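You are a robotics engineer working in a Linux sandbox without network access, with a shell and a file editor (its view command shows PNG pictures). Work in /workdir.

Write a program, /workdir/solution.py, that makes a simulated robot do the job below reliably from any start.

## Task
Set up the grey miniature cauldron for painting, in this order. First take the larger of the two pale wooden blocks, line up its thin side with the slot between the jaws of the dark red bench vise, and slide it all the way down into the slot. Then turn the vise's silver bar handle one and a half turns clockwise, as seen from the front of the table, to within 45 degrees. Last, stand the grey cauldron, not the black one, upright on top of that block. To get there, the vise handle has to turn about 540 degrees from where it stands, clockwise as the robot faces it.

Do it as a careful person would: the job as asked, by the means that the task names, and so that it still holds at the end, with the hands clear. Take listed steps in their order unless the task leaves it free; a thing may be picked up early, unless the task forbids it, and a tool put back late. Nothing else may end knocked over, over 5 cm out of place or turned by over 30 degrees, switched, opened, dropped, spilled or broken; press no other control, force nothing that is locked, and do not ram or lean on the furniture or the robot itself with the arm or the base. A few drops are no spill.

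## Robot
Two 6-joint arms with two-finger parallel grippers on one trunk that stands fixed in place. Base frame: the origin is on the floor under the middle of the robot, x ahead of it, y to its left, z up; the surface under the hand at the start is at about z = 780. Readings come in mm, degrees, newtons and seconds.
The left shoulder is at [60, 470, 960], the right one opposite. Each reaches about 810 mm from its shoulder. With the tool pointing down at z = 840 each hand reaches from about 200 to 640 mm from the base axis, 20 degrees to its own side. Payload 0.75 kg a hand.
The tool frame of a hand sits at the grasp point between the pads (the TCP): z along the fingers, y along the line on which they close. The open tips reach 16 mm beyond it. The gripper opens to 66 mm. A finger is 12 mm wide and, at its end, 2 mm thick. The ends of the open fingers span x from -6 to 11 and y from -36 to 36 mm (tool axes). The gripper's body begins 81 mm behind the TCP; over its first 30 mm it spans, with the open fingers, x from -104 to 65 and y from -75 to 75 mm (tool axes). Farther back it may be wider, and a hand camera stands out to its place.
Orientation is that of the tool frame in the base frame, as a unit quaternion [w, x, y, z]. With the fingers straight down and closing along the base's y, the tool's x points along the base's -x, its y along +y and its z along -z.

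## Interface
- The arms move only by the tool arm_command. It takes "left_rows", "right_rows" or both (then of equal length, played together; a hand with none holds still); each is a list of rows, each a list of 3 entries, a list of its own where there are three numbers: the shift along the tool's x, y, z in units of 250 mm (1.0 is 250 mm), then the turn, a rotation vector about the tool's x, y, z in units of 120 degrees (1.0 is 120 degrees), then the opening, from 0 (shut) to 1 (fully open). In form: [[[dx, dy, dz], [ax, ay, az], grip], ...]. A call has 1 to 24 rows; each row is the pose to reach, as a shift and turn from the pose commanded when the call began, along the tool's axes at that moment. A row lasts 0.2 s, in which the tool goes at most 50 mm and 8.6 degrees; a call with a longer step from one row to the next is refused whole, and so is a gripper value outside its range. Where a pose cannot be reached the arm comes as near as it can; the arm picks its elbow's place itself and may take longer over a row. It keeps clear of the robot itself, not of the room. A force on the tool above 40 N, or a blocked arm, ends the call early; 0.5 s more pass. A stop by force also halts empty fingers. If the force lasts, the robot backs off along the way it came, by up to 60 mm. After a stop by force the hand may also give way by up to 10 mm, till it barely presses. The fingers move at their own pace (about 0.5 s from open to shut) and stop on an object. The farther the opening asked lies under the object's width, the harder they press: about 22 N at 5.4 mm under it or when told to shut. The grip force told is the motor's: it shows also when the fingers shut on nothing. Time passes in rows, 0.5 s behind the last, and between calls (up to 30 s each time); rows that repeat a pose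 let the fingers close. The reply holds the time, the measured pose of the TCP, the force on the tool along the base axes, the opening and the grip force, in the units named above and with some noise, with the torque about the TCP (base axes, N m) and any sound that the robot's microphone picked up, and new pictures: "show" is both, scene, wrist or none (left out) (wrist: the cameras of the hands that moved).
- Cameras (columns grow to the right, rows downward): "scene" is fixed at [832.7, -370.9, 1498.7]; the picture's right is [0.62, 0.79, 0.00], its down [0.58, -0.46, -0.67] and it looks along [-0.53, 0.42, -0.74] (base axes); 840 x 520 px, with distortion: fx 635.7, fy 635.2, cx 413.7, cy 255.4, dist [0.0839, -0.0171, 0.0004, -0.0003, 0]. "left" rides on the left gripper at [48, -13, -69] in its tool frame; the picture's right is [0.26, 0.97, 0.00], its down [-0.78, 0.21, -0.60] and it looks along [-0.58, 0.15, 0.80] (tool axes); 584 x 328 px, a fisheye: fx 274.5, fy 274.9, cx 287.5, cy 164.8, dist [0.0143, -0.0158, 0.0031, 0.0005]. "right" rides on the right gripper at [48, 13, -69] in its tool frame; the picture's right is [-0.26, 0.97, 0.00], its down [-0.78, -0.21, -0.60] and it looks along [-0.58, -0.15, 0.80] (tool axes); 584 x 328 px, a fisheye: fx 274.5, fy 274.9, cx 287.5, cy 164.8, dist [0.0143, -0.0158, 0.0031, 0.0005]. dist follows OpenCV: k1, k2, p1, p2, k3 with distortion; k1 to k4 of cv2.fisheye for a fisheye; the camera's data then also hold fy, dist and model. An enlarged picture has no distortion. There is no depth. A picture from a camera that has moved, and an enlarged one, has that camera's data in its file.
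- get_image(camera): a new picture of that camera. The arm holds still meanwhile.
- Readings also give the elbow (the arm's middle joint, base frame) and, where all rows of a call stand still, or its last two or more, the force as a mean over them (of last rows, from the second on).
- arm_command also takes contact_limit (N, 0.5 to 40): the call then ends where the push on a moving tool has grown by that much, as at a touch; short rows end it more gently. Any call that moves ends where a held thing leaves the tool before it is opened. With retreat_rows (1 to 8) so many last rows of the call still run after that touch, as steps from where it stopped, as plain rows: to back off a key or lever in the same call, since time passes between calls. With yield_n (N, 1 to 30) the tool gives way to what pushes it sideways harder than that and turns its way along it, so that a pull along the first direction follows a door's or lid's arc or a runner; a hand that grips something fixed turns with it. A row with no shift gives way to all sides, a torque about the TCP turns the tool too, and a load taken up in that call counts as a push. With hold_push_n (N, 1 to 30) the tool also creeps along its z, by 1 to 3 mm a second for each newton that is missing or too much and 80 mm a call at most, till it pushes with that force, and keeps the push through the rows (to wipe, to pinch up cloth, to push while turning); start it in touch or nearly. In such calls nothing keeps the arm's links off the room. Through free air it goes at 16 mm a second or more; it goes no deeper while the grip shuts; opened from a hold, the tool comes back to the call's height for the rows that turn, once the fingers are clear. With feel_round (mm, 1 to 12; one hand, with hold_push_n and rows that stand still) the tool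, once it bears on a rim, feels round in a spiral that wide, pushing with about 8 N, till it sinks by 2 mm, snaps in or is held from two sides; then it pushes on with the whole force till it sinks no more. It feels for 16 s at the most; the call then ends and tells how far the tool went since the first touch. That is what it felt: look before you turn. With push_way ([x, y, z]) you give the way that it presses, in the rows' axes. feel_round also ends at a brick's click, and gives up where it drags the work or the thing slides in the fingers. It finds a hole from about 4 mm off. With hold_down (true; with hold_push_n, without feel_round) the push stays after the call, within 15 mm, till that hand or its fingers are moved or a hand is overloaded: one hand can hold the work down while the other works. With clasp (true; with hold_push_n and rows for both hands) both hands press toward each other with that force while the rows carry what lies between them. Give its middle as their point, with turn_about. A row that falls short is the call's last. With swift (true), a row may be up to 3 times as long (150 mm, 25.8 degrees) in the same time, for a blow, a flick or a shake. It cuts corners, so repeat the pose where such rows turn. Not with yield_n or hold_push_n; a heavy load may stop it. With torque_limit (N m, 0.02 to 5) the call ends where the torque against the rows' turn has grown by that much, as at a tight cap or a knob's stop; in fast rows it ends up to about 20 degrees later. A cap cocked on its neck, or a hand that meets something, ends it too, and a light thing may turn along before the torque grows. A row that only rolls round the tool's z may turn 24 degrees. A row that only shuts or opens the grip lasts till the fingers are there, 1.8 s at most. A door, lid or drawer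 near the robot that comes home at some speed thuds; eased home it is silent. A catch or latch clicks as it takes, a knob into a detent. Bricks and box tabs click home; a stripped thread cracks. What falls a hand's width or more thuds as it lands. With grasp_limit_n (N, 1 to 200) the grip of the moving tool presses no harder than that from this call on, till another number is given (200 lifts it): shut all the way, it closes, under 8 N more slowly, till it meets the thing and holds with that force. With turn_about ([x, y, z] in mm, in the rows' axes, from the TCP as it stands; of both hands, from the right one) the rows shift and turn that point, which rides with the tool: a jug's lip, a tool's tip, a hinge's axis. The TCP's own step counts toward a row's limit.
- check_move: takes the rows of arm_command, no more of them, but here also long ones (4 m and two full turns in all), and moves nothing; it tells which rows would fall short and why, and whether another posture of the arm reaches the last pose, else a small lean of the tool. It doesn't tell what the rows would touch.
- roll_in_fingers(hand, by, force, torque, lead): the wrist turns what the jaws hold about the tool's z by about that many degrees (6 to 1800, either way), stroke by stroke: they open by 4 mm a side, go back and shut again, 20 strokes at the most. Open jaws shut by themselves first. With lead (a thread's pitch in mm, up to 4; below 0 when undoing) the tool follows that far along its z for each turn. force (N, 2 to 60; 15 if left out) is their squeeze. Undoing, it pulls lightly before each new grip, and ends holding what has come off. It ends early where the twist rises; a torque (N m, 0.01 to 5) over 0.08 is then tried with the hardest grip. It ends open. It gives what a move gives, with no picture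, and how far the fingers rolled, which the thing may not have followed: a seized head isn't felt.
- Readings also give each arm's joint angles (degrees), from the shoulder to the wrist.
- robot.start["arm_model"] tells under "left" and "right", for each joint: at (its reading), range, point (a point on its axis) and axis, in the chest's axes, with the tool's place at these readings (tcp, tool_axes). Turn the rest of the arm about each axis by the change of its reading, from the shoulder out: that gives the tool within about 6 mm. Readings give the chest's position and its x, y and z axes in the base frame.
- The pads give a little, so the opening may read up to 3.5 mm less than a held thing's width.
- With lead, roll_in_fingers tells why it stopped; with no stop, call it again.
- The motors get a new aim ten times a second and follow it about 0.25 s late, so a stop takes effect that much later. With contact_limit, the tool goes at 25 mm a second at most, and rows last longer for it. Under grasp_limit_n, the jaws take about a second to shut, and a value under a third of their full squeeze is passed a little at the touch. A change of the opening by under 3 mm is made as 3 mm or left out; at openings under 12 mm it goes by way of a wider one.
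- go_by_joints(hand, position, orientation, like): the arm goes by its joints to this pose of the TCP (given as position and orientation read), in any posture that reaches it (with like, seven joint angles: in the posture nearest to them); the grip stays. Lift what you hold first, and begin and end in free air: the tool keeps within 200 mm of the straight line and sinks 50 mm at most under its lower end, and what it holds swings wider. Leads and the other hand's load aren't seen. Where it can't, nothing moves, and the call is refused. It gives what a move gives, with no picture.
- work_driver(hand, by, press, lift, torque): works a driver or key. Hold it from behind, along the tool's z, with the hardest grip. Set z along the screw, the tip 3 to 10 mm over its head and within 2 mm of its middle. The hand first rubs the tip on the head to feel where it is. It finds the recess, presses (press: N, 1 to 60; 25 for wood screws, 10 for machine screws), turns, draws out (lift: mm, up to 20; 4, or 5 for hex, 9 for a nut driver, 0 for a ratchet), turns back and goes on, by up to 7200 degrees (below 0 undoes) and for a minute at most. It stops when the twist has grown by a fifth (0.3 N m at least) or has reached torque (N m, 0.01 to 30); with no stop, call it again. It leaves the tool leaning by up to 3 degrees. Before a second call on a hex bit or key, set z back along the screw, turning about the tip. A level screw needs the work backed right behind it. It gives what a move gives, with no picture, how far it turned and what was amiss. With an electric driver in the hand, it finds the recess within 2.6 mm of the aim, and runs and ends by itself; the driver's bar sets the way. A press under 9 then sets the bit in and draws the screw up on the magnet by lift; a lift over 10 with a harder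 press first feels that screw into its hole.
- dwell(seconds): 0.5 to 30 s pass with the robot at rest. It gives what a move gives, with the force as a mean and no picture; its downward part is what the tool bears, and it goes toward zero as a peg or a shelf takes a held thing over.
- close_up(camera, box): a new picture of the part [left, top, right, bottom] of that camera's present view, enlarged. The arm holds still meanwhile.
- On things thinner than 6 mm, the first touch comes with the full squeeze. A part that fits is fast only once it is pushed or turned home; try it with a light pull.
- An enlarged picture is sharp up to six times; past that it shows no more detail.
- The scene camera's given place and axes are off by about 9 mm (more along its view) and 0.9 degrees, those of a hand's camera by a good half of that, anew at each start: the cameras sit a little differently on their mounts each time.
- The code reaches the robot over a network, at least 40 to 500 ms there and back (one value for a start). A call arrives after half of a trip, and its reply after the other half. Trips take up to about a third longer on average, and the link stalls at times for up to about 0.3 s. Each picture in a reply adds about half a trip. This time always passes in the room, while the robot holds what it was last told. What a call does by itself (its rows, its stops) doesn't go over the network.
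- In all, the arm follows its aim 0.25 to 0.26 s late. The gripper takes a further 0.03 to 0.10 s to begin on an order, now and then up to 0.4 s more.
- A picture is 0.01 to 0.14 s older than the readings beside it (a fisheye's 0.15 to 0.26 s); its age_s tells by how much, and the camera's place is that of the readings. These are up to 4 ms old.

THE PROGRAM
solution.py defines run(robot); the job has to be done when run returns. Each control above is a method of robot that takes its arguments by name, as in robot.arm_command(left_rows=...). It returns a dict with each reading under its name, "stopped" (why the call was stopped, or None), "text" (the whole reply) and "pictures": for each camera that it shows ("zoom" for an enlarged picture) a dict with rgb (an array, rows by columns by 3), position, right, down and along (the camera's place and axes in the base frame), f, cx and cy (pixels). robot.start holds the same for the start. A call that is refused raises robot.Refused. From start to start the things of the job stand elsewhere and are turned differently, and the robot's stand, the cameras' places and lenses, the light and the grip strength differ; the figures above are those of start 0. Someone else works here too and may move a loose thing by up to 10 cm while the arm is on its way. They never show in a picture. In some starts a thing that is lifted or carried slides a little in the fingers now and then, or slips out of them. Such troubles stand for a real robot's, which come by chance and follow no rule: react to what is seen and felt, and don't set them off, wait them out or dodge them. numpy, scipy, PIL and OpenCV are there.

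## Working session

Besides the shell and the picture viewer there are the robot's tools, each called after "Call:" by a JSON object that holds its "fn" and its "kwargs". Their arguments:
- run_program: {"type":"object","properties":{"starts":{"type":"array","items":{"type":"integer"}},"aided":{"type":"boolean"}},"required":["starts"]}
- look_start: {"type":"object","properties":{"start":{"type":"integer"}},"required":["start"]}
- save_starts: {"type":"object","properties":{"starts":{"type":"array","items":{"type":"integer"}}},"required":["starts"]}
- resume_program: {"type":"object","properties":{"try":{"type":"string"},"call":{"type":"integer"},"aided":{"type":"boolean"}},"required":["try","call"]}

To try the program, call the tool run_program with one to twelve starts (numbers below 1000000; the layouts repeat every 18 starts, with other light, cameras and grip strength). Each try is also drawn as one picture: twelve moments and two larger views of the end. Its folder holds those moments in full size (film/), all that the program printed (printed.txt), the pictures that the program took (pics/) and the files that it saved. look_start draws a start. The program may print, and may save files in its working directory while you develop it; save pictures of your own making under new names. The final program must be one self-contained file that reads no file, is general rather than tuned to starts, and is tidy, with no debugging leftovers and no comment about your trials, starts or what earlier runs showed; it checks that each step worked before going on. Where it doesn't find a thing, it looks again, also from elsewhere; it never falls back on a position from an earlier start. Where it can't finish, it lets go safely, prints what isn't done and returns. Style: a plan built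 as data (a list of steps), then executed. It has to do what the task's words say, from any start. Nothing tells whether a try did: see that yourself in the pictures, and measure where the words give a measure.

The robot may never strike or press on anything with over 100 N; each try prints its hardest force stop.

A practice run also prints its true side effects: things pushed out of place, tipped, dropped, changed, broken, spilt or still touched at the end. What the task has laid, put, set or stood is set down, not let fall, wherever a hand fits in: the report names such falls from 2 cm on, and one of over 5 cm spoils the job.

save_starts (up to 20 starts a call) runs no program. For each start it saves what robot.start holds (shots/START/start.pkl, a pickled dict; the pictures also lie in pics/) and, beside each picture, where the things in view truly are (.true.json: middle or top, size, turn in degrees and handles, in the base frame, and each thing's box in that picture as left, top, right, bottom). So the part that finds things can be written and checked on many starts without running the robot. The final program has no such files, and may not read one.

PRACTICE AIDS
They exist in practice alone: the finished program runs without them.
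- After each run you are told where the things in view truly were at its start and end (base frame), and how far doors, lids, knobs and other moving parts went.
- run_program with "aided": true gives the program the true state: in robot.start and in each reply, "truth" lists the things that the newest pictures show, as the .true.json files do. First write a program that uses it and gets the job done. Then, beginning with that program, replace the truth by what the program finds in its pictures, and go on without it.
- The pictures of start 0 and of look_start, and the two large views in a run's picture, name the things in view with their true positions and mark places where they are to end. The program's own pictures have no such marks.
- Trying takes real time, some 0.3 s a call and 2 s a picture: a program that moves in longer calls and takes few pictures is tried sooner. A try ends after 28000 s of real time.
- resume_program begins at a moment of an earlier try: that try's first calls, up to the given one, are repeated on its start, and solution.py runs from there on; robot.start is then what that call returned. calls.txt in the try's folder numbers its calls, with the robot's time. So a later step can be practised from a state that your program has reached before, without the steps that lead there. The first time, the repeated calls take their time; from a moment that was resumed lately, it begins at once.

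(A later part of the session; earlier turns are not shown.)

Call:
{"fn": "run_program", "kwargs": {"starts": [44,45,46,47,48,49,50,51,52,53], "aided": false}}

```text
start 44: the program ran to its end; ended at 294 s after 143 calls; force stops 0; side effects: none; picture: runs/023_start44/film.png
truly, at the start (base frame, mm): wooden block middle [410.0, 150.0, 800.0], turned -90.0 degrees; vise jaws top [631.0, 120.0, 810.0], turned -90.0 degrees; vise handle middle [531.0, 120.0, 824.0], turned to 0.0 degrees (shut -1440.0, open 3720.0); miniature cauldron middle [410.0, 30.0, 804.0], turned -90.0 degrees; grey cauldron bail middle [428.0, 30.0, 813.0], turned to -115.0 degrees (shut -115.0, open 115.0); blank card tag middle [525.0, -65.0, 780.0], turned -87.0 degrees; craft stick middle [559.0, 2.0, 781.0], turned 2.0 degrees; wooden disc middle [538.0, 380.0, 785.0], turned -90.0 degrees; craft stick middle [555.0, 18.0, 781.0], turned 1.0 degrees; rubber stamp middle [600.0, -50.0, 818.0], turned -85.0 degrees; craft stick middle [559.0, 34.0, 781.0], turned -1.0 degrees; craft stick middle [555.0, 50.0, 781.0], turned -2.0 degrees; ink pad middle [595.0, -210.0, 788.0], turned -90.0 degrees; short dowel middle [600.0, 312.0, 784.0], turned 2.0 degrees; short dowel middle [606.0, 292.0, 784.0], turned -1.0 degrees; short dowel middle [612.0, 272.0, 784.0], turned -4.0 degrees
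truly, at the end (base frame, mm): wooden block middle [632.0, 117.0, 830.0], turned -90.0 degrees; vise jaws top [631.0, 120.0, 810.0], turned -90.0 degrees; vise handle middle [536.0, 120.0, 824.0], turned to 526.4 degrees (shut -1440.0, open 3720.0); miniature cauldron middle [637.0, 121.0, 874.0], turned -29.0 degrees; wooden disc middle [538.0, 380.0, 785.0], turned -90.0 degrees; right outlet switch middle [590.0, -335.0, 824.0], turned to 12.0 degrees (shut -12.0, open 12.0); ink pad middle [595.0, -210.0, 788.0], turned -90.0 degrees; short dowel middle [600.0, 312.0, 784.0], turned 2.0 degrees; short dowel middle [606.0, 292.0, 784.0], turned -1.0 degrees; short dowel middle [612.0, 272.0, 784.0], turned -4.0 degrees; grey cauldron bail middle [646.0, 136.0, 883.0], turned to -115.0 degrees (shut -115.0, open 115.0); vise jaw middle [609.0, 120.0, 824.0], slid to 4.4 (shut 31.0, open -12.0); blank card tag middle [525.0, -65.0, 780.0], turned -87.0 degrees; craft stick middle [555.0, 50.0, 781.0], turned -2.0 degrees; rubber stamp middle [600.0, -50.0, 818.0], turned -85.0 degrees; craft stick middle [559.0, 34.0, 781.0], turned -1.0 degrees
truly, parts that move: vise handle turns from -1440 (shut) to 3720 (open) degrees: 0 at the start, 0 to 534.6 on the way, 526.4 at the end; grey cauldron bail turns from -115 (shut) to 115 (open) degrees: -115 at the start, -115 to -115 on the way, -115 at the end; right outlet switch turns from -12 (shut) to 12 (open) degrees: 12 at the start, 12 to 12 on the way, 12 at the end; vise jaw slides from 31 (shut) to -12 (open) mm: 0 at the start, 0 to 4.5 on the way, 4.4 at the end; sanding disc turns from 0 (shut) to 360 (open) degrees: 0 at the start, 0 to 0 on the way, 0 at the end; turntable plate turns from 0 (shut) to 360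 (open) degrees: -0 at the start, -0 to -0 on the way, -0 at the end; sander switch turns from -12 (shut) to 12 (open) degrees: -12 at the start, -12 to -12 on the way, -12 at the end
Done. The handle has turned 526 degrees.
END 293.8 calls 143 cpu 90.5

start 45: the program ran to its end; ended at 295 s after 129 calls; force stops 0; side effects: none; picture: runs/023_start45/film.png
truly, at the start (base frame, mm): wooden block middle [410.0, -50.0, 800.0], turned -90.0 degrees; vise jaws top [631.0, -80.0, 810.0], turned -90.0 degrees; vise handle middle [531.0, -80.0, 824.0], turned to 0.0 degrees (shut -1440.0, open 3720.0); miniature cauldron middle [410.0, -170.0, 804.0], turned -90.0 degrees; grey cauldron bail middle [428.0, -170.0, 813.0], turned to -115.0 degrees (shut -115.0, open 115.0); blank card tag middle [525.0, -265.0, 780.0], turned -87.0 degrees; rubber stamp middle [600.0, -250.0, 818.0], turned -85.0 degrees; craft stick middle [559.0, -198.0, 781.0], turned 2.0 degrees; craft stick middle [555.0, -182.0, 781.0], turned 1.0 degrees; craft stick middle [559.0, -166.0, 781.0], turned -1.0 degrees; craft stick middle [555.0, -150.0, 781.0], turned -2.0 degrees; wooden disc middle [538.0, 180.0, 785.0], turned -90.0 degrees; ink pad middle [595.0, -410.0, 788.0], turned -90.0 degrees; vise jaw middle [605.0, -80.0, 824.0], slid to 0.0 (shut 31.0, open -12.0); short dowel middle [600.0, 112.0, 784.0], turned 2.0 degrees; short dowel middle [606.0, 92.0, 784.0], turned -1.0 degrees
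truly, at the end (base frame, mm): wooden block middle [632.0, -80.0, 830.0], turned -90.0 degrees; vise handle middle [536.0, -80.0, 824.0], turned to 546.9 degrees (shut -1440.0, open 3720.0); miniature cauldron middle [636.0, -77.0, 874.0], turned -147.0 degrees; blank card tag middle [525.0, -265.0, 780.0], turned -87.0 degrees; wooden disc middle [538.0, 180.0, 785.0], turned -90.0 degrees; rubber stamp middle [600.0, -250.0, 818.0], turned -85.0 degrees; craft stick middle [559.0, -198.0, 781.0], turned 2.0 degrees; ink pad middle [595.0, -410.0, 788.0], turned -90.0 degrees; craft stick middle [555.0, -182.0, 781.0], turned 1.0 degrees; craft stick middle [559.0, -166.0, 781.0], turned -1.0 degrees; craft stick middle [555.0, -150.0, 781.0], turned -2.0 degrees; grey cauldron bail middle [645.0, -92.0, 883.0], turned to -115.0 degrees (shut -115.0, open 115.0); short dowel middle [600.0, 112.0, 784.0], turned 2.0 degrees; vise jaw middle [610.0, -80.0, 824.0], slid to 4.6 (shut 31.0, open -12.0); wooden cube middle [615.0, 515.0, 795.0], turned -105.0 degrees; craft stick middle [684.0, 287.0, 783.0], turned -43.0 degrees
truly, parts that move: vise handle turns from -1440 (shut) to 3720 (open) degrees: 0 at the start, 0 to 546.9 on the way, 546.9 at the end; grey cauldron bail turns from -115 (shut) to 115 (open) degrees: -115 at the start, -115 to -115 on the way, -115 at the end; vise jaw slides from 31 (shut) to -12 (open) mm: 0 at the start, 0 to 4.6 on the way, 4.6 at the end; turntable plate turns from 0 (shut) to 360 (open) degrees: -0 at the start, -0 to -0 on the way, -0 at the end; sanding disc turns from 0 (shut) to 360 (open) degrees: 0 at the start, 0 to 0 on the way, 0 at the end
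Done. The handle has turned 547 degrees.
END 295.1 calls 129 cpu 88.0

start 46: the program ran to its end; ended at 239 s after 134 calls; force stops 0; side effects: none; picture: runs/023_start46/film.png
truly, at the start (base frame, mm): wooden block middle [410.0, 150.0, 800.0], turned -90.0 degrees; vise jaws top [631.0, 120.0, 810.0], turned -90.0 degrees; vise handle middle [531.0, 120.0, 824.0], turned to 0.0 degrees (shut -1440.0, open 3720.0); miniature cauldron middle [410.0, 30.0, 804.0], turned -90.0 degrees; grey cauldron bail middle [428.0, 30.0, 813.0], turned to -115.0 degrees (shut -115.0, open 115.0); blank card tag middle [525.0, -65.0, 780.0], turned -87.0 degrees; craft stick middle [559.0, 2.0, 781.0], turned 2.0 degrees; craft stick middle [555.0, 18.0, 781.0], turned 1.0 degrees; rubber stamp middle [600.0, -50.0, 818.0], turned -85.0 degrees; craft stick middle [559.0, 34.0, 781.0], turned -1.0 degrees; craft stick middle [555.0, 50.0, 781.0], turned -2.0 degrees; ink pad middle [595.0, -210.0, 788.0], turned -90.0 degrees; wooden disc middle [538.0, 380.0, 785.0], turned -90.0 degrees; vise jaw middle [605.0, 120.0, 824.0], slid to 0.0 (shut 31.0, open -12.0); short dowel middle [600.0, 312.0, 784.0], turned 2.0 degrees; short dowel middle [606.0, 292.0, 784.0], turned -1.0 degrees
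truly, at the end (base frame, mm): wooden block middle [632.0, 120.0, 830.0], turned -90.0 degrees; vise jaws top [631.0, 120.0, 810.0], turned -90.0 degrees; vise handle middle [536.0, 120.0, 824.0], turned to 537.0 degrees (shut -1440.0, open 3720.0); miniature cauldron middle [635.0, 115.0, 874.0], turned -31.0 degrees; right outlet switch middle [590.0, -335.0, 824.0], turned to 12.0 degrees (shut -12.0, open 12.0); wooden disc middle [538.0, 380.0, 785.0], turned -90.0 degrees; ink pad middle [595.0, -210.0, 788.0], turned -90.0 degrees; short dowel middle [600.0, 312.0, 784.0], turned 2.0 degrees; short dowel middle [606.0, 292.0, 784.0], turned -1.0 degrees; short dowel middle [612.0, 272.0, 784.0], turned -4.0 degrees; blank card tag middle [525.0, -65.0, 780.0], turned -87.0 degrees; grey cauldron bail middle [644.0, 130.0, 883.0], turned to -115.0 degrees (shut -115.0, open 115.0); vise jaw middle [609.0, 120.0, 824.0], slid to 4.5 (shut 31.0, open -12.0); rubber stamp middle [600.0, -50.0, 818.0], turned -85.0 degrees; craft stick middle [555.0, 50.0, 781.0], turned -2.0 degrees; craft stick middle [559.0, 34.0, 781.0], turned -1.0 degrees
truly, parts that move: vise handle turns from -1440 (shut) to 3720 (open) degrees: 0 at the start, 0 to 537.4 on the way, 537 at the end; grey cauldron bail turns from -115 (shut) to 115 (open) degrees: -115 at the start, -115 to -115 on the way, -115 at the end; vise jaw slides from 31 (shut) to -12 (open) mm: 0 at the start, 0 to 4.5 on the way, 4.5 at the end; right outlet switch turns from -12 (shut) to 12 (open) degrees: 12 at the start, 12 to 12 on the way, 12 at the end; sanding disc turns from 0 (shut) to 360 (open) degrees: 0 at the start, 0 to 0 on the way, 0 at the end; turntable plate turns from 0 (shut) to 360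 (open) degrees: -0 at the start, -0 to -0 on the way, -0 at the end; sander switch turns from -12 (shut) to 12 (open) degrees: -12 at the start, -12 to -12 on the way, -12 at the end
Done. The handle has turned 537 degrees.
END 239.0 calls 134 cpu 83.9

start 47: the program ran to its end; ended at 252 s after 138 calls; force stops 0; side effects: none; picture: runs/023_start47/film.png
truly, at the start (base frame, mm): wooden block middle [410.0, -50.0, 800.0], turned -90.0 degrees; vise jaws top [631.0, -80.0, 810.0], turned -90.0 degrees; vise handle middle [531.0, -80.0, 824.0], turned to 0.0 degrees (shut -1440.0, open 3720.0); miniature cauldron middle [410.0, -170.0, 804.0], turned -90.0 degrees; grey cauldron bail middle [428.0, -170.0, 813.0], turned to -115.0 degrees (shut -115.0, open 115.0); wooden disc middle [538.0, 180.0, 785.0], turned -90.0 degrees; vise jaw middle [605.0, -80.0, 824.0], slid to 0.0 (shut 31.0, open -12.0); short dowel middle [600.0, 112.0, 784.0], turned 2.0 degrees; short dowel middle [606.0, 92.0, 784.0], turned -1.0 degrees; short dowel middle [612.0, 72.0, 784.0], turned -4.0 degrees; craft stick middle [555.0, -150.0, 781.0], turned -2.0 degrees; craft stick middle [559.0, -166.0, 781.0], turned -1.0 degrees; craft stick middle [555.0, -182.0, 781.0], turned 1.0 degrees; blank card tag middle [525.0, -265.0, 780.0], turned -87.0 degrees; craft stick middle [559.0, -198.0, 781.0], turned 2.0 degrees; rubber stamp middle [600.0, -250.0, 818.0], turned -85.0 degrees
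truly, at the end (base frame, mm): wooden block middle [632.0, -81.0, 830.0], turned -90.0 degrees; vise jaws top [631.0, -80.0, 810.0], turned -90.0 degrees; vise handle middle [536.0, -80.0, 824.0], turned to 550.2 degrees (shut -1440.0, open 3720.0); miniature cauldron middle [637.0, -77.0, 874.0], turned -151.0 degrees; blank card tag middle [525.0, -265.0, 780.0], turned -87.0 degrees; wooden disc middle [538.0, 180.0, 785.0], turned -90.0 degrees; rubber stamp middle [600.0, -250.0, 818.0], turned -85.0 degrees; craft stick middle [559.0, -198.0, 781.0], turned 2.0 degrees; ink pad middle [595.0, -410.0, 788.0], turned -90.0 degrees; craft stick middle [555.0, -182.0, 781.0], turned 1.0 degrees; craft stick middle [559.0, -166.0, 781.0], turned -1.0 degrees; craft stick middle [555.0, -150.0, 781.0], turned -2.0 degrees; short dowel middle [600.0, 112.0, 784.0], turned 2.0 degrees; grey cauldron bail middle [645.0, -92.0, 883.0], turned to -115.0 degrees (shut -115.0, open 115.0); vise jaw middle [610.0, -80.0, 824.0], slid to 4.6 (shut 31.0, open -12.0); wooden cube middle [615.0, 515.0, 795.0], turned -105.0 degrees
truly, parts that move: vise handle turns from -1440 (shut) to 3720 (open) degrees: 0 at the start, 0 to 550.2 on the way, 550.2 at the end; grey cauldron bail turns from -115 (shut) to 115 (open) degrees: -115 at the start, -115 to -115 on the way, -115 at the end; vise jaw slides from 31 (shut) to -12 (open) mm: 0 at the start, 0 to 4.6 on the way, 4.6 at the end; turntable plate turns from 0 (shut) to 360 (open) degrees: -0 at the start, -0 to -0 on the way, -0 at the end; sanding disc turns from 0 (shut) to 360 (open) degrees: 0 at the start, 0 to 0 on the way, 0 at the end
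Done. The handle has turned 550 degrees.
END 251.7 calls 138 cpu 83.5

start 48: the program ran to its end; ended at 273 s after 130 calls; force stops 0; side effects: none; picture: runs/023_start48/film.png
truly, at the start (base frame, mm): wooden block middle [410.0, -50.0, 800.0], turned -90.0 degrees; vise jaws top [631.0, -80.0, 810.0], turned -90.0 degrees; vise handle middle [531.0, -80.0, 824.0], turned to 0.0 degrees (shut -1440.0, open 3720.0); miniature cauldron middle [410.0, -170.0, 804.0], turned -90.0 degrees; grey cauldron bail middle [428.0, -170.0, 813.0], turned to -115.0 degrees (shut -115.0, open 115.0); wooden disc middle [538.0, 180.0, 785.0], turned -90.0 degrees; vise jaw middle [605.0, -80.0, 824.0], slid to 0.0 (shut 31.0, open -12.0); short dowel middle [600.0, 112.0, 784.0], turned 2.0 degrees; short dowel middle [606.0, 92.0, 784.0], turned -1.0 degrees; short dowel middle [612.0, 72.0, 784.0], turned -4.0 degrees; blank card tag middle [525.0, -265.0, 780.0], turned -87.0 degrees; craft stick middle [555.0, -150.0, 781.0], turned -2.0 degrees; craft stick middle [559.0, -166.0, 781.0], turned -1.0 degrees; rubber stamp middle [600.0, -250.0, 818.0], turned -85.0 degrees; craft stick middle [555.0, -182.0, 781.0], turned 1.0 degrees; craft stick middle [559.0, -198.0, 781.0], turned 2.0 degrees
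truly, at the end (base frame, mm): wooden block middle [632.0, -80.0, 830.0], turned -90.0 degrees; vise jaws top [631.0, -80.0, 810.0], turned -90.0 degrees; vise handle middle [536.0, -80.0, 824.0], turned to 552.5 degrees (shut -1440.0, open 3720.0); miniature cauldron middle [635.0, -78.0, 874.0], turned -149.0 degrees; blank card tag middle [525.0, -265.0, 780.0], turned -87.0 degrees; wooden disc middle [538.0, 180.0, 785.0], turned -90.0 degrees; rubber stamp middle [600.0, -250.0, 818.0], turned -85.0 degrees; craft stick middle [559.0, -198.0, 781.0], turned 2.0 degrees; ink pad middle [595.0, -410.0, 788.0], turned -90.0 degrees; craft stick middle [555.0, -182.0, 781.0], turned 1.0 degrees; craft stick middle [559.0, -166.0, 781.0], turned -1.0 degrees; craft stick middle [555.0, -150.0, 781.0], turned -2.0 degrees; grey cauldron bail middle [644.0, -94.0, 883.0], turned to -115.0 degrees (shut -115.0, open 115.0); short dowel middle [600.0, 112.0, 784.0], turned 2.0 degrees; vise jaw middle [610.0, -80.0, 824.0], slid to 4.6 (shut 31.0, open -12.0); short dowel middle [606.0, 92.0, 784.0], turned -1.0 degrees
truly, parts that move: vise handle turns from -1440 (shut) to 3720 (open) degrees: 0 at the start, 0 to 552.5 on the way, 552.5 at the end; grey cauldron bail turns from -115 (shut) to 115 (open) degrees: -115 at the start, -115 to -115 on the way, -115 at the end; vise jaw slides from 31 (shut) to -12 (open) mm: 0 at the start, 0 to 4.6 on the way, 4.6 at the end; turntable plate turns from 0 (shut) to 360 (open) degrees: -0 at the start, -0 to -0 on the way, -0 at the end; sanding disc turns from 0 (shut) to 360 (open) degrees: 0 at the start, 0 to 0 on the way, 0 at the end
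Done. The handle has turned 553 degrees.
END 272.7 calls 130 cpu 91.0

start 49: the program ran to its end; ended at 276 s after 164 calls; force stops 0; side effects: none; picture: runs/023_start49/film.png
truly, at the start (base frame, mm): wooden block middle [410.0, 150.0, 800.0], turned -90.0 degrees; vise jaws top [631.0, 120.0, 810.0], turned -90.0 degrees; vise handle middle [531.0, 120.0, 824.0], turned to 0.0 degrees (shut -1440.0, open 3720.0); miniature cauldron middle [410.0, 30.0, 804.0], turned -90.0 degrees; grey cauldron bail middle [428.0, 30.0, 813.0], turned to -115.0 degrees (shut -115.0, open 115.0); wooden disc middle [538.0, 380.0, 785.0], turned -90.0 degrees; short dowel middle [600.0, 312.0, 784.0], turned 2.0 degrees; blank card tag middle [525.0, -65.0, 780.0], turned -87.0 degrees; short dowel middle [606.0, 292.0, 784.0], turned -1.0 degrees; short dowel middle [612.0, 272.0, 784.0], turned -4.0 degrees; craft stick middle [559.0, 2.0, 781.0], turned 2.0 degrees; craft stick middle [555.0, 18.0, 781.0], turned 1.0 degrees; rubber stamp middle [600.0, -50.0, 818.0], turned -85.0 degrees; craft stick middle [559.0, 34.0, 781.0], turned -1.0 degrees; craft stick middle [555.0, 50.0, 781.0], turned -2.0 degrees; ink pad middle [595.0, -210.0, 788.0], turned -90.0 degrees
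truly, at the end (base frame, mm): wooden block middle [632.0, 116.0, 830.0], turned -90.0 degrees; vise jaws top [631.0, 120.0, 810.0], turned -90.0 degrees; vise handle middle [536.0, 120.0, 824.0], turned to 528.1 degrees (shut -1440.0, open 3720.0); miniature cauldron middle [637.0, 110.0, 874.0], turned -33.0 degrees; wooden disc middle [538.0, 380.0, 785.0], turned -90.0 degrees; right outlet switch middle [590.0, -335.0, 824.0], turned to 12.0 degrees (shut -12.0, open 12.0); ink pad middle [595.0, -210.0, 788.0], turned -90.0 degrees; short dowel middle [600.0, 312.0, 784.0], turned 2.0 degrees; short dowel middle [606.0, 292.0, 784.0], turned -1.0 degrees; short dowel middle [612.0, 272.0, 784.0], turned -4.0 degrees; vise jaw middle [609.0, 120.0, 824.0], slid to 4.4 (shut 31.0, open -12.0); grey cauldron bail middle [646.0, 125.0, 883.0], turned to -115.0 degrees (shut -115.0, open 115.0); blank card tag middle [525.0, -65.0, 780.0], turned -87.0 degrees; craft stick middle [555.0, 50.0, 781.0], turned -2.0 degrees; craft stick middle [559.0, 34.0, 781.0], turned -1.0 degrees; rubber stamp middle [600.0, -50.0, 818.0], turned -85.0 degrees
truly, parts that move: vise handle turns from -1440 (shut) to 3720 (open) degrees: 0 at the start, 0 to 535.6 on the way, 528.1 at the end; grey cauldron bail turns from -115 (shut) to 115 (open) degrees: -115 at the start, -115 to -115 on the way, -115 at the end; vise jaw slides from 31 (shut) to -12 (open) mm: 0 at the start, 0 to 4.5 on the way, 4.4 at the end; right outlet switch turns from -12 (shut) to 12 (open) degrees: 12 at the start, 12 to 12 on the way, 12 at the end; sanding disc turns from 0 (shut) to 360 (open) degrees: 0 at the start, 0 to 0 on the way, 0 at the end; turntable plate turns from 0 (shut) to 360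 (open) degrees: -0 at the start, -0 to -0 on the way, -0 at the end; sander switch turns from -12 (shut) to 12 (open) degrees: -12 at the start, -12 to -12 on the way, -12 at the end
Done. The handle has turned 528 degrees.
END 276.0 calls 164 cpu 95.4

start 50: the program ran to its end; ended at 251 s after 131 calls; force stops 0; side effects: none; picture: runs/023_start50/film.png
truly, at the start (base frame, mm): wooden block middle [410.0, -50.0, 800.0], turned -90.0 degrees; vise jaws top [631.0, -80.0, 810.0], turned -90.0 degrees; vise handle middle [531.0, -80.0, 824.0], turned to 0.0 degrees (shut -1440.0, open 3720.0); miniature cauldron middle [410.0, -170.0, 804.0], turned -90.0 degrees; grey cauldron bail middle [428.0, -170.0, 813.0], turned to -115.0 degrees (shut -115.0, open 115.0); wooden disc middle [538.0, 180.0, 785.0], turned -90.0 degrees; vise jaw middle [605.0, -80.0, 824.0], slid to 0.0 (shut 31.0, open -12.0); short dowel middle [600.0, 112.0, 784.0], turned 2.0 degrees; short dowel middle [606.0, 92.0, 784.0], turned -1.0 degrees; short dowel middle [612.0, 72.0, 784.0], turned -4.0 degrees; craft stick middle [555.0, -150.0, 781.0], turned -2.0 degrees; craft stick middle [559.0, -166.0, 781.0], turned -1.0 degrees; craft stick middle [555.0, -182.0, 781.0], turned 1.0 degrees; blank card tag middle [525.0, -265.0, 780.0], turned -87.0 degrees; craft stick middle [559.0, -198.0, 781.0], turned 2.0 degrees; rubber stamp middle [600.0, -250.0, 818.0], turned -85.0 degrees
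truly, at the end (base frame, mm): wooden block middle [632.0, -75.0, 830.0], turned -90.0 degrees; vise jaws top [631.0, -80.0, 810.0], turned -90.0 degrees; vise handle middle [536.0, -80.0, 824.0], turned to 545.1 degrees (shut -1440.0, open 3720.0); miniature cauldron middle [635.0, -75.0, 874.0], turned -146.0 degrees; blank card tag middle [525.0, -265.0, 780.0], turned -87.0 degrees; wooden disc middle [538.0, 180.0, 785.0], turned -90.0 degrees; rubber stamp middle [600.0, -250.0, 818.0], turned -85.0 degrees; craft stick middle [559.0, -198.0, 781.0], turned 2.0 degrees; ink pad middle [595.0, -410.0, 788.0], turned -90.0 degrees; craft stick middle [555.0, -182.0, 781.0], turned 1.0 degrees; craft stick middle [559.0, -166.0, 781.0], turned -1.0 degrees; craft stick middle [555.0, -150.0, 781.0], turned -2.0 degrees; right outlet switch middle [590.0, -535.0, 824.0], turned to 12.0 degrees (shut -12.0, open 12.0); short dowel middle [600.0, 112.0, 784.0], turned 2.0 degrees; grey cauldron bail middle [645.0, -89.0, 883.0], turned to -115.0 degrees (shut -115.0, open 115.0); vise jaw middle [610.0, -80.0, 824.0], slid to 4.5 (shut 31.0, open -12.0)
truly, parts that move: vise handle turns from -1440 (shut) to 3720 (open) degrees: 0 at the start, 0 to 545.1 on the way, 545.1 at the end; grey cauldron bail turns from -115 (shut) to 115 (open) degrees: -115 at the start, -115 to -115 on the way, -115 at the end; vise jaw slides from 31 (shut) to -12 (open) mm: 0 at the start, 0 to 4.5 on the way, 4.5 at the end; turntable plate turns from 0 (shut) to 360 (open) degrees: -0 at the start, -0 to -0 on the way, -0 at the end; sanding disc turns from 0 (shut) to 360 (open) degrees: 0 at the start, 0 to 0 on the way, 0 at the end; right outlet switch turns from -12 (shut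) to 12 (open) degrees: 12 at the start, 12 to 12 on the way, 12 at the end
Done. The handle has turned 545 degrees.
END 250.5 calls 131 cpu 86.4

start 51: the program ran to its end; ended at 284 s after 152 calls; force stops 0; side effects: none; picture: runs/023_start51/film.png
truly, at the start (base frame, mm): wooden block middle [410.0, 150.0, 800.0], turned -90.0 degrees; vise jaws top [631.0, 120.0, 810.0], turned -90.0 degrees; vise handle middle [531.0, 120.0, 824.0], turned to 0.0 degrees (shut -1440.0, open 3720.0); miniature cauldron middle [410.0, 30.0, 804.0], turned -90.0 degrees; grey cauldron bail middle [428.0, 30.0, 813.0], turned to -115.0 degrees (shut -115.0, open 115.0); blank card tag middle [525.0, -65.0, 780.0], turned -87.0 degrees; craft stick middle [559.0, 2.0, 781.0], turned 2.0 degrees; craft stick middle [555.0, 18.0, 781.0], turned 1.0 degrees; craft stick middle [559.0, 34.0, 781.0], turned -1.0 degrees; craft stick middle [555.0, 50.0, 781.0], turned -2.0 degrees; rubber stamp middle [600.0, -50.0, 818.0], turned -85.0 degrees; vise jaw middle [605.0, 120.0, 824.0], slid to 0.0 (shut 31.0, open -12.0); ink pad middle [595.0, -210.0, 788.0], turned -90.0 degrees; wooden disc middle [538.0, 380.0, 785.0], turned -90.0 degrees; short dowel middle [600.0, 312.0, 784.0], turned 2.0 degrees; sanding disc middle [736.0, -80.0, 860.0], turned to 0.0 degrees (shut 0.0, open 360.0)
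truly, at the end (base frame, mm): wooden block middle [632.0, 120.0, 830.0], turned -90.0 degrees; vise jaws top [631.0, 120.0, 810.0], turned -90.0 degrees; vise handle middle [536.0, 120.0, 824.0], turned to 538.0 degrees (shut -1440.0, open 3720.0); miniature cauldron middle [637.0, 123.0, 874.0], turned -30.0 degrees; wooden disc middle [538.0, 380.0, 785.0], turned -90.0 degrees; right outlet switch middle [590.0, -335.0, 824.0], turned to 12.0 degrees (shut -12.0, open 12.0); ink pad middle [595.0, -210.0, 788.0], turned -90.0 degrees; short dowel middle [600.0, 312.0, 784.0], turned 2.0 degrees; short dowel middle [606.0, 292.0, 784.0], turned -1.0 degrees; short dowel middle [612.0, 272.0, 784.0], turned -4.0 degrees; grey cauldron bail middle [646.0, 138.0, 883.0], turned to -115.0 degrees (shut -115.0, open 115.0); vise jaw middle [610.0, 120.0, 824.0], slid to 4.5 (shut 31.0, open -12.0); blank card tag middle [525.0, -65.0, 780.0], turned -87.0 degrees; craft stick middle [555.0, 50.0, 781.0], turned -2.0 degrees; rubber stamp middle [600.0, -50.0, 818.0], turned -85.0 degrees; craft stick middle [559.0, 34.0, 781.0], turned -1.0 degrees
truly, parts that move: vise handle turns from -1440 (shut) to 3720 (open) degrees: 0 at the start, 0 to 540 on the way, 538 at the end; grey cauldron bail turns from -115 (shut) to 115 (open) degrees: -115 at the start, -115 to -115 on the way, -115 at the end; vise jaw slides from 31 (shut) to -12 (open) mm: 0 at the start, 0 to 4.5 on the way, 4.5 at the end; sanding disc turns from 0 (shut) to 360 (open) degrees: 0 at the start, 0 to 0 on the way, 0 at the end; right outlet switch turns from -12 (shut) to 12 (open) degrees: 12 at the start, 12 to 12 on the way, 12 at the end; turntable plate turns from 0 (shut) to 360 (open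) degrees: -0 at the start, -0 to -0 on the way, -0 at the end; sander switch turns from -12 (shut) to 12 (open) degrees: -12 at the start, -12 to -12 on the way, -12 at the end
Done. The handle has turned 538 degrees.
END 283.9 calls 152 cpu 90.7

start 52: the program ran to its end; ended at 257 s after 134 calls; force stops 0; side effects: none; picture: runs/023_start52/film.png
truly, at the start (base frame, mm): wooden block middle [410.0, -50.0, 800.0], turned -90.0 degrees; vise jaws top [631.0, -80.0, 810.0], turned -90.0 degrees; vise handle middle [531.0, -80.0, 824.0], turned to 0.0 degrees (shut -1440.0, open 3720.0); miniature cauldron middle [410.0, -170.0, 804.0], turned -90.0 degrees; grey cauldron bail middle [428.0, -170.0, 813.0], turned to -115.0 degrees (shut -115.0, open 115.0); blank card tag middle [525.0, -265.0, 780.0], turned -87.0 degrees; wooden disc middle [538.0, 180.0, 785.0], turned -90.0 degrees; craft stick middle [555.0, -182.0, 781.0], turned 1.0 degrees; craft stick middle [559.0, -198.0, 781.0], turned 2.0 degrees; craft stick middle [555.0, -150.0, 781.0], turned -2.0 degrees; craft stick middle [559.0, -166.0, 781.0], turned -1.0 degrees; rubber stamp middle [600.0, -250.0, 818.0], turned -85.0 degrees; short dowel middle [600.0, 112.0, 784.0], turned 2.0 degrees; short dowel middle [606.0, 92.0, 784.0], turned -1.0 degrees; vise jaw middle [605.0, -80.0, 824.0], slid to 0.0 (shut 31.0, open -12.0); short dowel middle [612.0, 72.0, 784.0], turned -4.0 degrees
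truly, at the end (base frame, mm): wooden block middle [632.0, -81.0, 830.0], turned -90.0 degrees; vise jaws top [631.0, -80.0, 810.0], turned -90.0 degrees; vise handle middle [536.0, -80.0, 824.0], turned to 543.5 degrees (shut -1440.0, open 3720.0); miniature cauldron middle [635.0, -83.0, 874.0], turned -153.0 degrees; blank card tag middle [525.0, -265.0, 780.0], turned -87.0 degrees; wooden disc middle [538.0, 180.0, 785.0], turned -90.0 degrees; rubber stamp middle [600.0, -250.0, 818.0], turned -85.0 degrees; craft stick middle [559.0, -198.0, 781.0], turned 2.0 degrees; ink pad middle [595.0, -410.0, 788.0], turned -90.0 degrees; craft stick middle [555.0, -182.0, 781.0], turned 1.0 degrees; craft stick middle [559.0, -166.0, 781.0], turned -1.0 degrees; craft stick middle [555.0, -150.0, 781.0], turned -2.0 degrees; grey cauldron bail middle [643.0, -98.0, 883.0], turned to -115.0 degrees (shut -115.0, open 115.0); short dowel middle [600.0, 112.0, 784.0], turned 2.0 degrees; vise jaw middle [610.0, -80.0, 824.0], slid to 4.5 (shut 31.0, open -12.0); wooden cube middle [615.0, 515.0, 795.0], turned -105.0 degrees
truly, parts that move: vise handle turns from -1440 (shut) to 3720 (open) degrees: 0 at the start, 0 to 543.5 on the way, 543.5 at the end; grey cauldron bail turns from -115 (shut) to 115 (open) degrees: -115 at the start, -115 to -115 on the way, -115 at the end; vise jaw slides from 31 (shut) to -12 (open) mm: 0 at the start, 0 to 4.5 on the way, 4.5 at the end; turntable plate turns from 0 (shut) to 360 (open) degrees: -0 at the start, -0 to -0 on the way, -0 at the end; sanding disc turns from 0 (shut) to 360 (open) degrees: 0 at the start, 0 to 0 on the way, 0 at the end; right outlet switch turns from -12 (shut) to 12 (open) degrees: 12 at the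 start, 12 to 12 on the way, 12 at the end
Done. The handle has turned 543 degrees.
END 257.1 calls 134 cpu 85.1

start 53: the program ran to its end; ended at 284 s after 153 calls; force stops 0; side effects: none; picture: runs/023_start53/film.png
truly, at the start (base frame, mm): wooden block middle [410.0, 150.0, 800.0], turned -90.0 degrees; vise jaws top [631.0, 120.0, 810.0], turned -90.0 degrees; vise handle middle [531.0, 120.0, 824.0], turned to 0.0 degrees (shut -1440.0, open 3720.0); miniature cauldron middle [410.0, 30.0, 804.0], turned -90.0 degrees; grey cauldron bail middle [428.0, 30.0, 813.0], turned to -115.0 degrees (shut -115.0, open 115.0); blank card tag middle [525.0, -65.0, 780.0], turned -87.0 degrees; craft stick middle [555.0, 18.0, 781.0], turned 1.0 degrees; craft stick middle [559.0, 2.0, 781.0], turned 2.0 degrees; craft stick middle [559.0, 34.0, 781.0], turned -1.0 degrees; craft stick middle [555.0, 50.0, 781.0], turned -2.0 degrees; rubber stamp middle [600.0, -50.0, 818.0], turned -85.0 degrees; vise jaw middle [605.0, 120.0, 824.0], slid to 0.0 (shut 31.0, open -12.0); ink pad middle [595.0, -210.0, 788.0], turned -90.0 degrees; wooden disc middle [538.0, 380.0, 785.0], turned -90.0 degrees; short dowel middle [600.0, 312.0, 784.0], turned 2.0 degrees; short dowel middle [606.0, 292.0, 784.0], turned -1.0 degrees
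truly, at the end (base frame, mm): wooden block middle [632.0, 118.0, 830.0], turned -90.0 degrees; vise jaws top [631.0, 120.0, 810.0], turned -90.0 degrees; vise handle middle [536.0, 120.0, 824.0], turned to 530.5 degrees (shut -1440.0, open 3720.0); miniature cauldron middle [636.0, 117.0, 874.0], turned -28.0 degrees; wooden disc middle [538.0, 380.0, 785.0], turned -90.0 degrees; right outlet switch middle [590.0, -335.0, 824.0], turned to 12.0 degrees (shut -12.0, open 12.0); ink pad middle [595.0, -210.0, 788.0], turned -90.0 degrees; short dowel middle [600.0, 312.0, 784.0], turned 2.0 degrees; short dowel middle [606.0, 292.0, 784.0], turned -1.0 degrees; short dowel middle [612.0, 272.0, 784.0], turned -4.0 degrees; grey cauldron bail middle [644.0, 133.0, 883.0], turned to -115.0 degrees (shut -115.0, open 115.0); vise jaw middle [609.0, 120.0, 824.0], slid to 4.4 (shut 31.0, open -12.0); blank card tag middle [525.0, -65.0, 780.0], turned -87.0 degrees; craft stick middle [555.0, 50.0, 781.0], turned -2.0 degrees; craft stick middle [559.0, 34.0, 781.0], turned -1.0 degrees; rubber stamp middle [600.0, -50.0, 818.0], turned -85.0 degrees
truly, parts that move: vise handle turns from -1440 (shut) to 3720 (open) degrees: 0 at the start, 0 to 539.3 on the way, 530.5 at the end; grey cauldron bail turns from -115 (shut) to 115 (open) degrees: -115 at the start, -115 to -115 on the way, -115 at the end; vise jaw slides from 31 (shut) to -12 (open) mm: 0 at the start, 0 to 4.5 on the way, 4.4 at the end; right outlet switch turns from -12 (shut) to 12 (open) degrees: 12 at the start, 12 to 12 on the way, 12 at the end; sanding disc turns from 0 (shut) to 360 (open) degrees: 0 at the start, 0 to 0 on the way, 0 at the end; turntable plate turns from 0 (shut) to 360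 (open) degrees: -0 at the start, -0 to -0 on the way, -0 at the end; sander switch turns from -12 (shut) to 12 (open) degrees: -12 at the start, -12 to -12 on the way, -12 at the end
Done. The handle has turned 531 degrees.
END 283.9 calls 153 cpu 102.1
```

View /workdir/runs/023_start49/film.png

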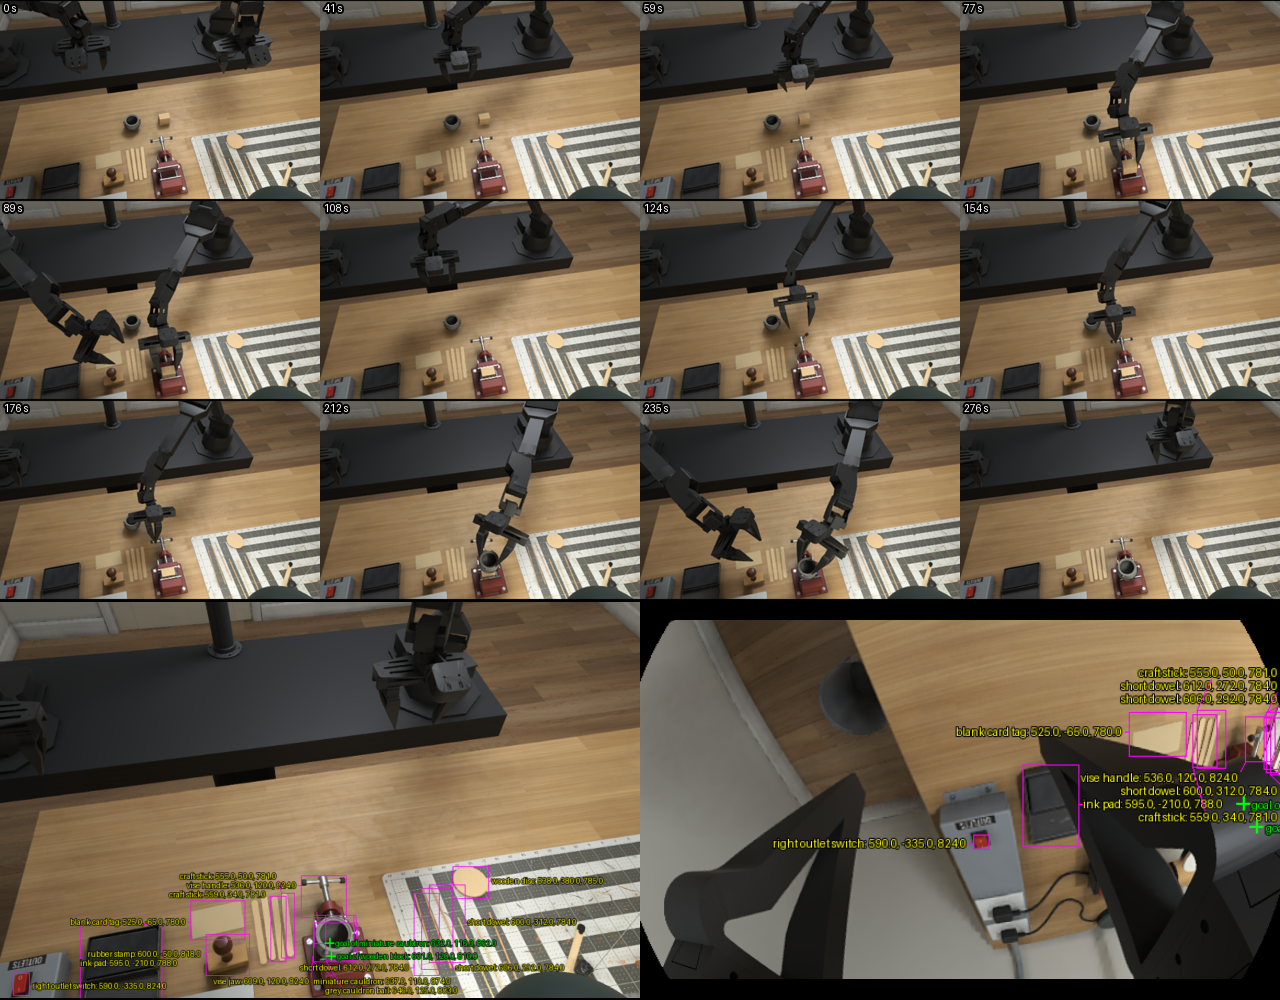

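```bash
cd /workdir; for r in runs/023_*; do echo "$(basename $r): $(grep -E '== end (lower|is_placed True)' $r/debug.txt | sed -e 's/  */ /g; s/== end //; s/\[ /[/' | tr '\n' ';')"; grep -E '!!|>> Set' $r/debug.txt | cut -c1-200; done
```

```text
023_start44: lower True [0.5 -1.7 -0.4 -0. -0. -0.1];lower True [1.1 1.8 0.1 0.1 0.8 0.5];
023_start45: lower True [-0.6 -0.6 1.4 0. 0.1 0.1];lower True [0.7 2.6 -0.6 -0.2 -0.1 0.7];
023_start46: lower True [-0.8 0.6 0.6 0.2 0.3 -0.6];lower True [0.5 -5.5 -0.3 -0.4 -0.2 -0.7];
023_start47: lower True [0. -1.2 -0.5 -0.2 0.2 0.6];lower True [0.7 4.2 0. 0.2 -0.1 0. ];
023_start48: lower True [-1.1 0.2 -0.5 -0.2 -0.4 0.8];lower True [-0.4 1.1 -0. -0.2 -0.1 -0.3];
023_start49: lower True [-0.7 -3.9 -1.1 -0.5 0.1 -1. ];lower False [0.6 -6.2 0.8 -0.4 -0.6 -2.3];lower True [0.5 -5.7 0.3 -1.9 -1.8 -0.4];
023_start50: lower True [0.3 4.7 -0.3 0.5 -0.6 0.3];lower True [-0.2 -0.3 -0. 0.2 0.8 0.7];
023_start51: lower True [0.6 -0.2 -0.1 0.1 -0. -0.7];lower True [0.4 1.8 0.8 -0.2 0.7 0.5];
023_start52: lower True [-1.9 -0.9 -0.5 0.1 0.2 0.4];lower True [-0.3 -3.9 -0.2 0.3 0.7 -1.4];
023_start53: lower True [-0.1 -1.6 -0.8 0.3 -0.1 -0.4];lower False [-0. -6.2 4.3 -1.9 -0.9 -0.5];lower True [0.5 -0.9 -0. 0.1 0.3 -0.3];
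```

Call:
{"fn": "run_program", "kwargs": {"starts": [1301,2417,3533,4649,5765,6881,7998,81114,92230,103346,214462,325579], "aided": false}}

```text
start 1301: the program ran to its end; ended at 267 s after 136 calls; force stops 0; side effects: none; picture: runs/024_start1301/film.png
truly, at the start (base frame, mm): wooden block middle [410.0, 150.0, 800.0], turned -90.0 degrees; vise jaws top [631.0, 120.0, 810.0], turned -90.0 degrees; vise handle middle [531.0, 120.0, 824.0], turned to 0.0 degrees (shut -1440.0, open 3720.0); miniature cauldron middle [410.0, 30.0, 804.0], turned -90.0 degrees; grey cauldron bail middle [428.0, 30.0, 813.0], turned to -115.0 degrees (shut -115.0, open 115.0); wooden disc middle [538.0, 380.0, 785.0], turned -90.0 degrees; blank card tag middle [525.0, -65.0, 780.0], turned -87.0 degrees; short dowel middle [600.0, 312.0, 784.0], turned 2.0 degrees; short dowel middle [606.0, 292.0, 784.0], turned -1.0 degrees; short dowel middle [612.0, 272.0, 784.0], turned -4.0 degrees; craft stick middle [559.0, 2.0, 781.0], turned 2.0 degrees; craft stick middle [555.0, 18.0, 781.0], turned 1.0 degrees; rubber stamp middle [600.0, -50.0, 818.0], turned -85.0 degrees; craft stick middle [559.0, 34.0, 781.0], turned -1.0 degrees; craft stick middle [555.0, 50.0, 781.0], turned -2.0 degrees; ink pad middle [595.0, -210.0, 788.0], turned -90.0 degrees
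truly, at the end (base frame, mm): wooden block middle [632.0, 120.0, 830.0], turned -90.0 degrees; vise jaws top [631.0, 120.0, 810.0], turned -90.0 degrees; vise handle middle [536.0, 120.0, 824.0], turned to 550.5 degrees (shut -1440.0, open 3720.0); miniature cauldron middle [636.0, 118.0, 874.0], turned -31.0 degrees; wooden disc middle [538.0, 380.0, 785.0], turned -90.0 degrees; right outlet switch middle [590.0, -335.0, 824.0], turned to 12.0 degrees (shut -12.0, open 12.0); ink pad middle [595.0, -210.0, 788.0], turned -90.0 degrees; short dowel middle [600.0, 312.0, 784.0], turned 2.0 degrees; short dowel middle [606.0, 292.0, 784.0], turned -1.0 degrees; short dowel middle [612.0, 272.0, 784.0], turned -4.0 degrees; grey cauldron bail middle [645.0, 133.0, 883.0], turned to -115.0 degrees (shut -115.0, open 115.0); vise jaw middle [610.0, 120.0, 824.0], slid to 4.6 (shut 31.0, open -12.0); blank card tag middle [525.0, -65.0, 780.0], turned -87.0 degrees; craft stick middle [555.0, 50.0, 781.0], turned -2.0 degrees; rubber stamp middle [600.0, -50.0, 818.0], turned -85.0 degrees; craft stick middle [559.0, 34.0, 781.0], turned -1.0 degrees
truly, parts that move: vise handle turns from -1440 (shut) to 3720 (open) degrees: 0 at the start, 0 to 550.5 on the way, 550.5 at the end; grey cauldron bail turns from -115 (shut) to 115 (open) degrees: -115 at the start, -115 to -115 on the way, -115 at the end; vise jaw slides from 31 (shut) to -12 (open) mm: 0 at the start, 0 to 4.6 on the way, 4.6 at the end; right outlet switch turns from -12 (shut) to 12 (open) degrees: 12 at the start, 12 to 12 on the way, 12 at the end; sanding disc turns from 0 (shut) to 360 (open) degrees: 0 at the start, 0 to 0 on the way, 0 at the end; turntable plate turns from 0 (shut) to 360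 (open) degrees: -0 at the start, -0 to -0 on the way, -0 at the end; sander switch turns from -12 (shut) to 12 (open) degrees: -12 at the start, -12 to -12 on the way, -12 at the end
Done. The handle has turned 550 degrees.
END 266.6 calls 136 cpu 88.1

start 2417: the program ran to its end; ended at 490 s after 275 calls; force stops 0; side effects: none; picture: runs/024_start2417/film.png
truly, at the start (base frame, mm): wooden block middle [410.0, 150.0, 800.0], turned -90.0 degrees; vise jaws top [631.0, 120.0, 810.0], turned -90.0 degrees; vise handle middle [531.0, 120.0, 824.0], turned to 0.0 degrees (shut -1440.0, open 3720.0); miniature cauldron middle [410.0, 30.0, 804.0], turned -90.0 degrees; grey cauldron bail middle [428.0, 30.0, 813.0], turned to -115.0 degrees (shut -115.0, open 115.0); wooden disc middle [538.0, 380.0, 785.0], turned -90.0 degrees; blank card tag middle [525.0, -65.0, 780.0], turned -87.0 degrees; short dowel middle [600.0, 312.0, 784.0], turned 2.0 degrees; short dowel middle [606.0, 292.0, 784.0], turned -1.0 degrees; short dowel middle [612.0, 272.0, 784.0], turned -4.0 degrees; craft stick middle [559.0, 2.0, 781.0], turned 2.0 degrees; rubber stamp middle [600.0, -50.0, 818.0], turned -85.0 degrees; craft stick middle [555.0, 18.0, 781.0], turned 1.0 degrees; vise jaw middle [605.0, 120.0, 824.0], slid to 0.0 (shut 31.0, open -12.0); craft stick middle [559.0, 34.0, 781.0], turned -1.0 degrees; craft stick middle [555.0, 50.0, 781.0], turned -2.0 degrees
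truly, at the end (base frame, mm): wooden block middle [633.0, 119.0, 830.0], turned -90.0 degrees; vise jaws top [631.0, 120.0, 810.0], turned -90.0 degrees; vise handle middle [536.0, 120.0, 824.0], turned to 543.8 degrees (shut -1440.0, open 3720.0); miniature cauldron middle [629.0, 119.0, 874.0], turned -88.0 degrees; wooden disc middle [538.0, 380.0, 785.0], turned -90.0 degrees; right outlet switch middle [590.0, -335.0, 824.0], turned to 12.0 degrees (shut -12.0, open 12.0); ink pad middle [595.0, -210.0, 788.0], turned -90.0 degrees; short dowel middle [600.0, 312.0, 784.0], turned 2.0 degrees; short dowel middle [606.0, 292.0, 784.0], turned -1.0 degrees; short dowel middle [612.0, 272.0, 784.0], turned -4.0 degrees; vise jaw middle [610.0, 120.0, 824.0], slid to 4.5 (shut 31.0, open -12.0); grey cauldron bail middle [647.0, 120.0, 883.0], turned to -115.0 degrees (shut -115.0, open 115.0); blank card tag middle [525.0, -65.0, 780.0], turned -87.0 degrees; craft stick middle [555.0, 50.0, 781.0], turned -2.0 degrees; rubber stamp middle [600.0, -50.0, 818.0], turned -85.0 degrees; craft stick middle [559.0, 34.0, 781.0], turned -1.0 degrees
truly, parts that move: vise handle turns from -1440 (shut) to 3720 (open) degrees: 0 at the start, 0 to 543.8 on the way, 543.8 at the end; grey cauldron bail turns from -115 (shut) to 115 (open) degrees: -115 at the start, -115 to -115 on the way, -115 at the end; vise jaw slides from 31 (shut) to -12 (open) mm: 0 at the start, 0 to 4.5 on the way, 4.5 at the end; right outlet switch turns from -12 (shut) to 12 (open) degrees: 12 at the start, 12 to 12 on the way, 12 at the end; sanding disc turns from 0 (shut) to 360 (open) degrees: 0 at the start, 0 to 0 on the way, 0 at the end; turntable plate turns from 0 (shut) to 360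 (open) degrees: -0 at the start, -0 to -0 on the way, -0 at the end; sander switch turns from -12 (shut) to 12 (open) degrees: -12 at the start, -12 to -12 on the way, -12 at the end
Setback: the cauldron is no longer where it was.
Setback: the check after "stand the grey cauldron on the block" has failed.
Done. The handle has turned 544 degrees.
END 490.0 calls 275 cpu 209.8

start 3533: the program ran to its end; ended at 287 s after 151 calls; force stops 0; side effects: none; picture: runs/024_start3533/film.png
truly, at the start (base frame, mm): wooden block middle [410.0, 150.0, 800.0], turned -90.0 degrees; vise jaws top [631.0, 120.0, 810.0], turned -90.0 degrees; vise handle middle [531.0, 120.0, 824.0], turned to 0.0 degrees (shut -1440.0, open 3720.0); miniature cauldron middle [410.0, 30.0, 804.0], turned -90.0 degrees; grey cauldron bail middle [428.0, 30.0, 813.0], turned to -115.0 degrees (shut -115.0, open 115.0); blank card tag middle [525.0, -65.0, 780.0], turned -87.0 degrees; craft stick middle [559.0, 2.0, 781.0], turned 2.0 degrees; craft stick middle [555.0, 18.0, 781.0], turned 1.0 degrees; rubber stamp middle [600.0, -50.0, 818.0], turned -85.0 degrees; craft stick middle [559.0, 34.0, 781.0], turned -1.0 degrees; craft stick middle [555.0, 50.0, 781.0], turned -2.0 degrees; ink pad middle [595.0, -210.0, 788.0], turned -90.0 degrees; wooden disc middle [538.0, 380.0, 785.0], turned -90.0 degrees; vise jaw middle [605.0, 120.0, 824.0], slid to 0.0 (shut 31.0, open -12.0); short dowel middle [600.0, 312.0, 784.0], turned 2.0 degrees; short dowel middle [606.0, 292.0, 784.0], turned -1.0 degrees
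truly, at the end (base frame, mm): wooden block middle [632.0, 120.0, 830.0], turned -90.0 degrees; vise jaws top [631.0, 120.0, 810.0], turned -90.0 degrees; vise handle middle [536.0, 120.0, 824.0], turned to 524.1 degrees (shut -1440.0, open 3720.0); miniature cauldron middle [635.0, 123.0, 874.0], turned -28.0 degrees; wooden disc middle [538.0, 380.0, 785.0], turned -90.0 degrees; right outlet switch middle [590.0, -335.0, 824.0], turned to 12.0 degrees (shut -12.0, open 12.0); ink pad middle [595.0, -210.0, 788.0], turned -90.0 degrees; short dowel middle [600.0, 312.0, 784.0], turned 2.0 degrees; short dowel middle [606.0, 292.0, 784.0], turned -1.0 degrees; short dowel middle [612.0, 272.0, 784.0], turned -4.0 degrees; grey cauldron bail middle [644.0, 139.0, 883.0], turned to -115.0 degrees (shut -115.0, open 115.0); vise jaw middle [609.0, 120.0, 824.0], slid to 4.4 (shut 31.0, open -12.0); blank card tag middle [525.0, -65.0, 780.0], turned -87.0 degrees; craft stick middle [555.0, 50.0, 781.0], turned -2.0 degrees; craft stick middle [559.0, 34.0, 781.0], turned -1.0 degrees; rubber stamp middle [600.0, -50.0, 818.0], turned -85.0 degrees
truly, parts that move: vise handle turns from -1440 (shut) to 3720 (open) degrees: 0 at the start, 0 to 527.6 on the way, 524.1 at the end; grey cauldron bail turns from -115 (shut) to 115 (open) degrees: -115 at the start, -115 to -115 on the way, -115 at the end; vise jaw slides from 31 (shut) to -12 (open) mm: 0 at the start, 0 to 4.4 on the way, 4.4 at the end; right outlet switch turns from -12 (shut) to 12 (open) degrees: 12 at the start, 12 to 12 on the way, 12 at the end; sanding disc turns from 0 (shut) to 360 (open) degrees: 0 at the start, 0 to 0 on the way, 0 at the end; turntable plate turns from 0 (shut) to 360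 (open) degrees: -0 at the start, -0 to -0 on the way, -0 at the end; sander switch turns from -12 (shut) to 12 (open) degrees: -12 at the start, -12 to -12 on the way, -12 at the end
Done. The handle has turned 524 degrees.
END 286.6 calls 151 cpu 97.7

start 4649: the program ran to its end; ended at 298 s after 147 calls; force stops 0; side effects: none; picture: runs/024_start4649/film.png
truly, at the start (base frame, mm): wooden block middle [410.0, 150.0, 800.0], turned -90.0 degrees; vise jaws top [631.0, 120.0, 810.0], turned -90.0 degrees; vise handle middle [531.0, 120.0, 824.0], turned to 0.0 degrees (shut -1440.0, open 3720.0); miniature cauldron middle [410.0, 30.0, 804.0], turned -90.0 degrees; grey cauldron bail middle [428.0, 30.0, 813.0], turned to -115.0 degrees (shut -115.0, open 115.0); blank card tag middle [525.0, -65.0, 780.0], turned -87.0 degrees; craft stick middle [559.0, 2.0, 781.0], turned 2.0 degrees; craft stick middle [555.0, 18.0, 781.0], turned 1.0 degrees; craft stick middle [559.0, 34.0, 781.0], turned -1.0 degrees; craft stick middle [555.0, 50.0, 781.0], turned -2.0 degrees; rubber stamp middle [600.0, -50.0, 818.0], turned -85.0 degrees; ink pad middle [595.0, -210.0, 788.0], turned -90.0 degrees; vise jaw middle [605.0, 120.0, 824.0], slid to 0.0 (shut 31.0, open -12.0); wooden disc middle [538.0, 380.0, 785.0], turned -90.0 degrees; short dowel middle [600.0, 312.0, 784.0], turned 2.0 degrees; short dowel middle [606.0, 292.0, 784.0], turned -1.0 degrees
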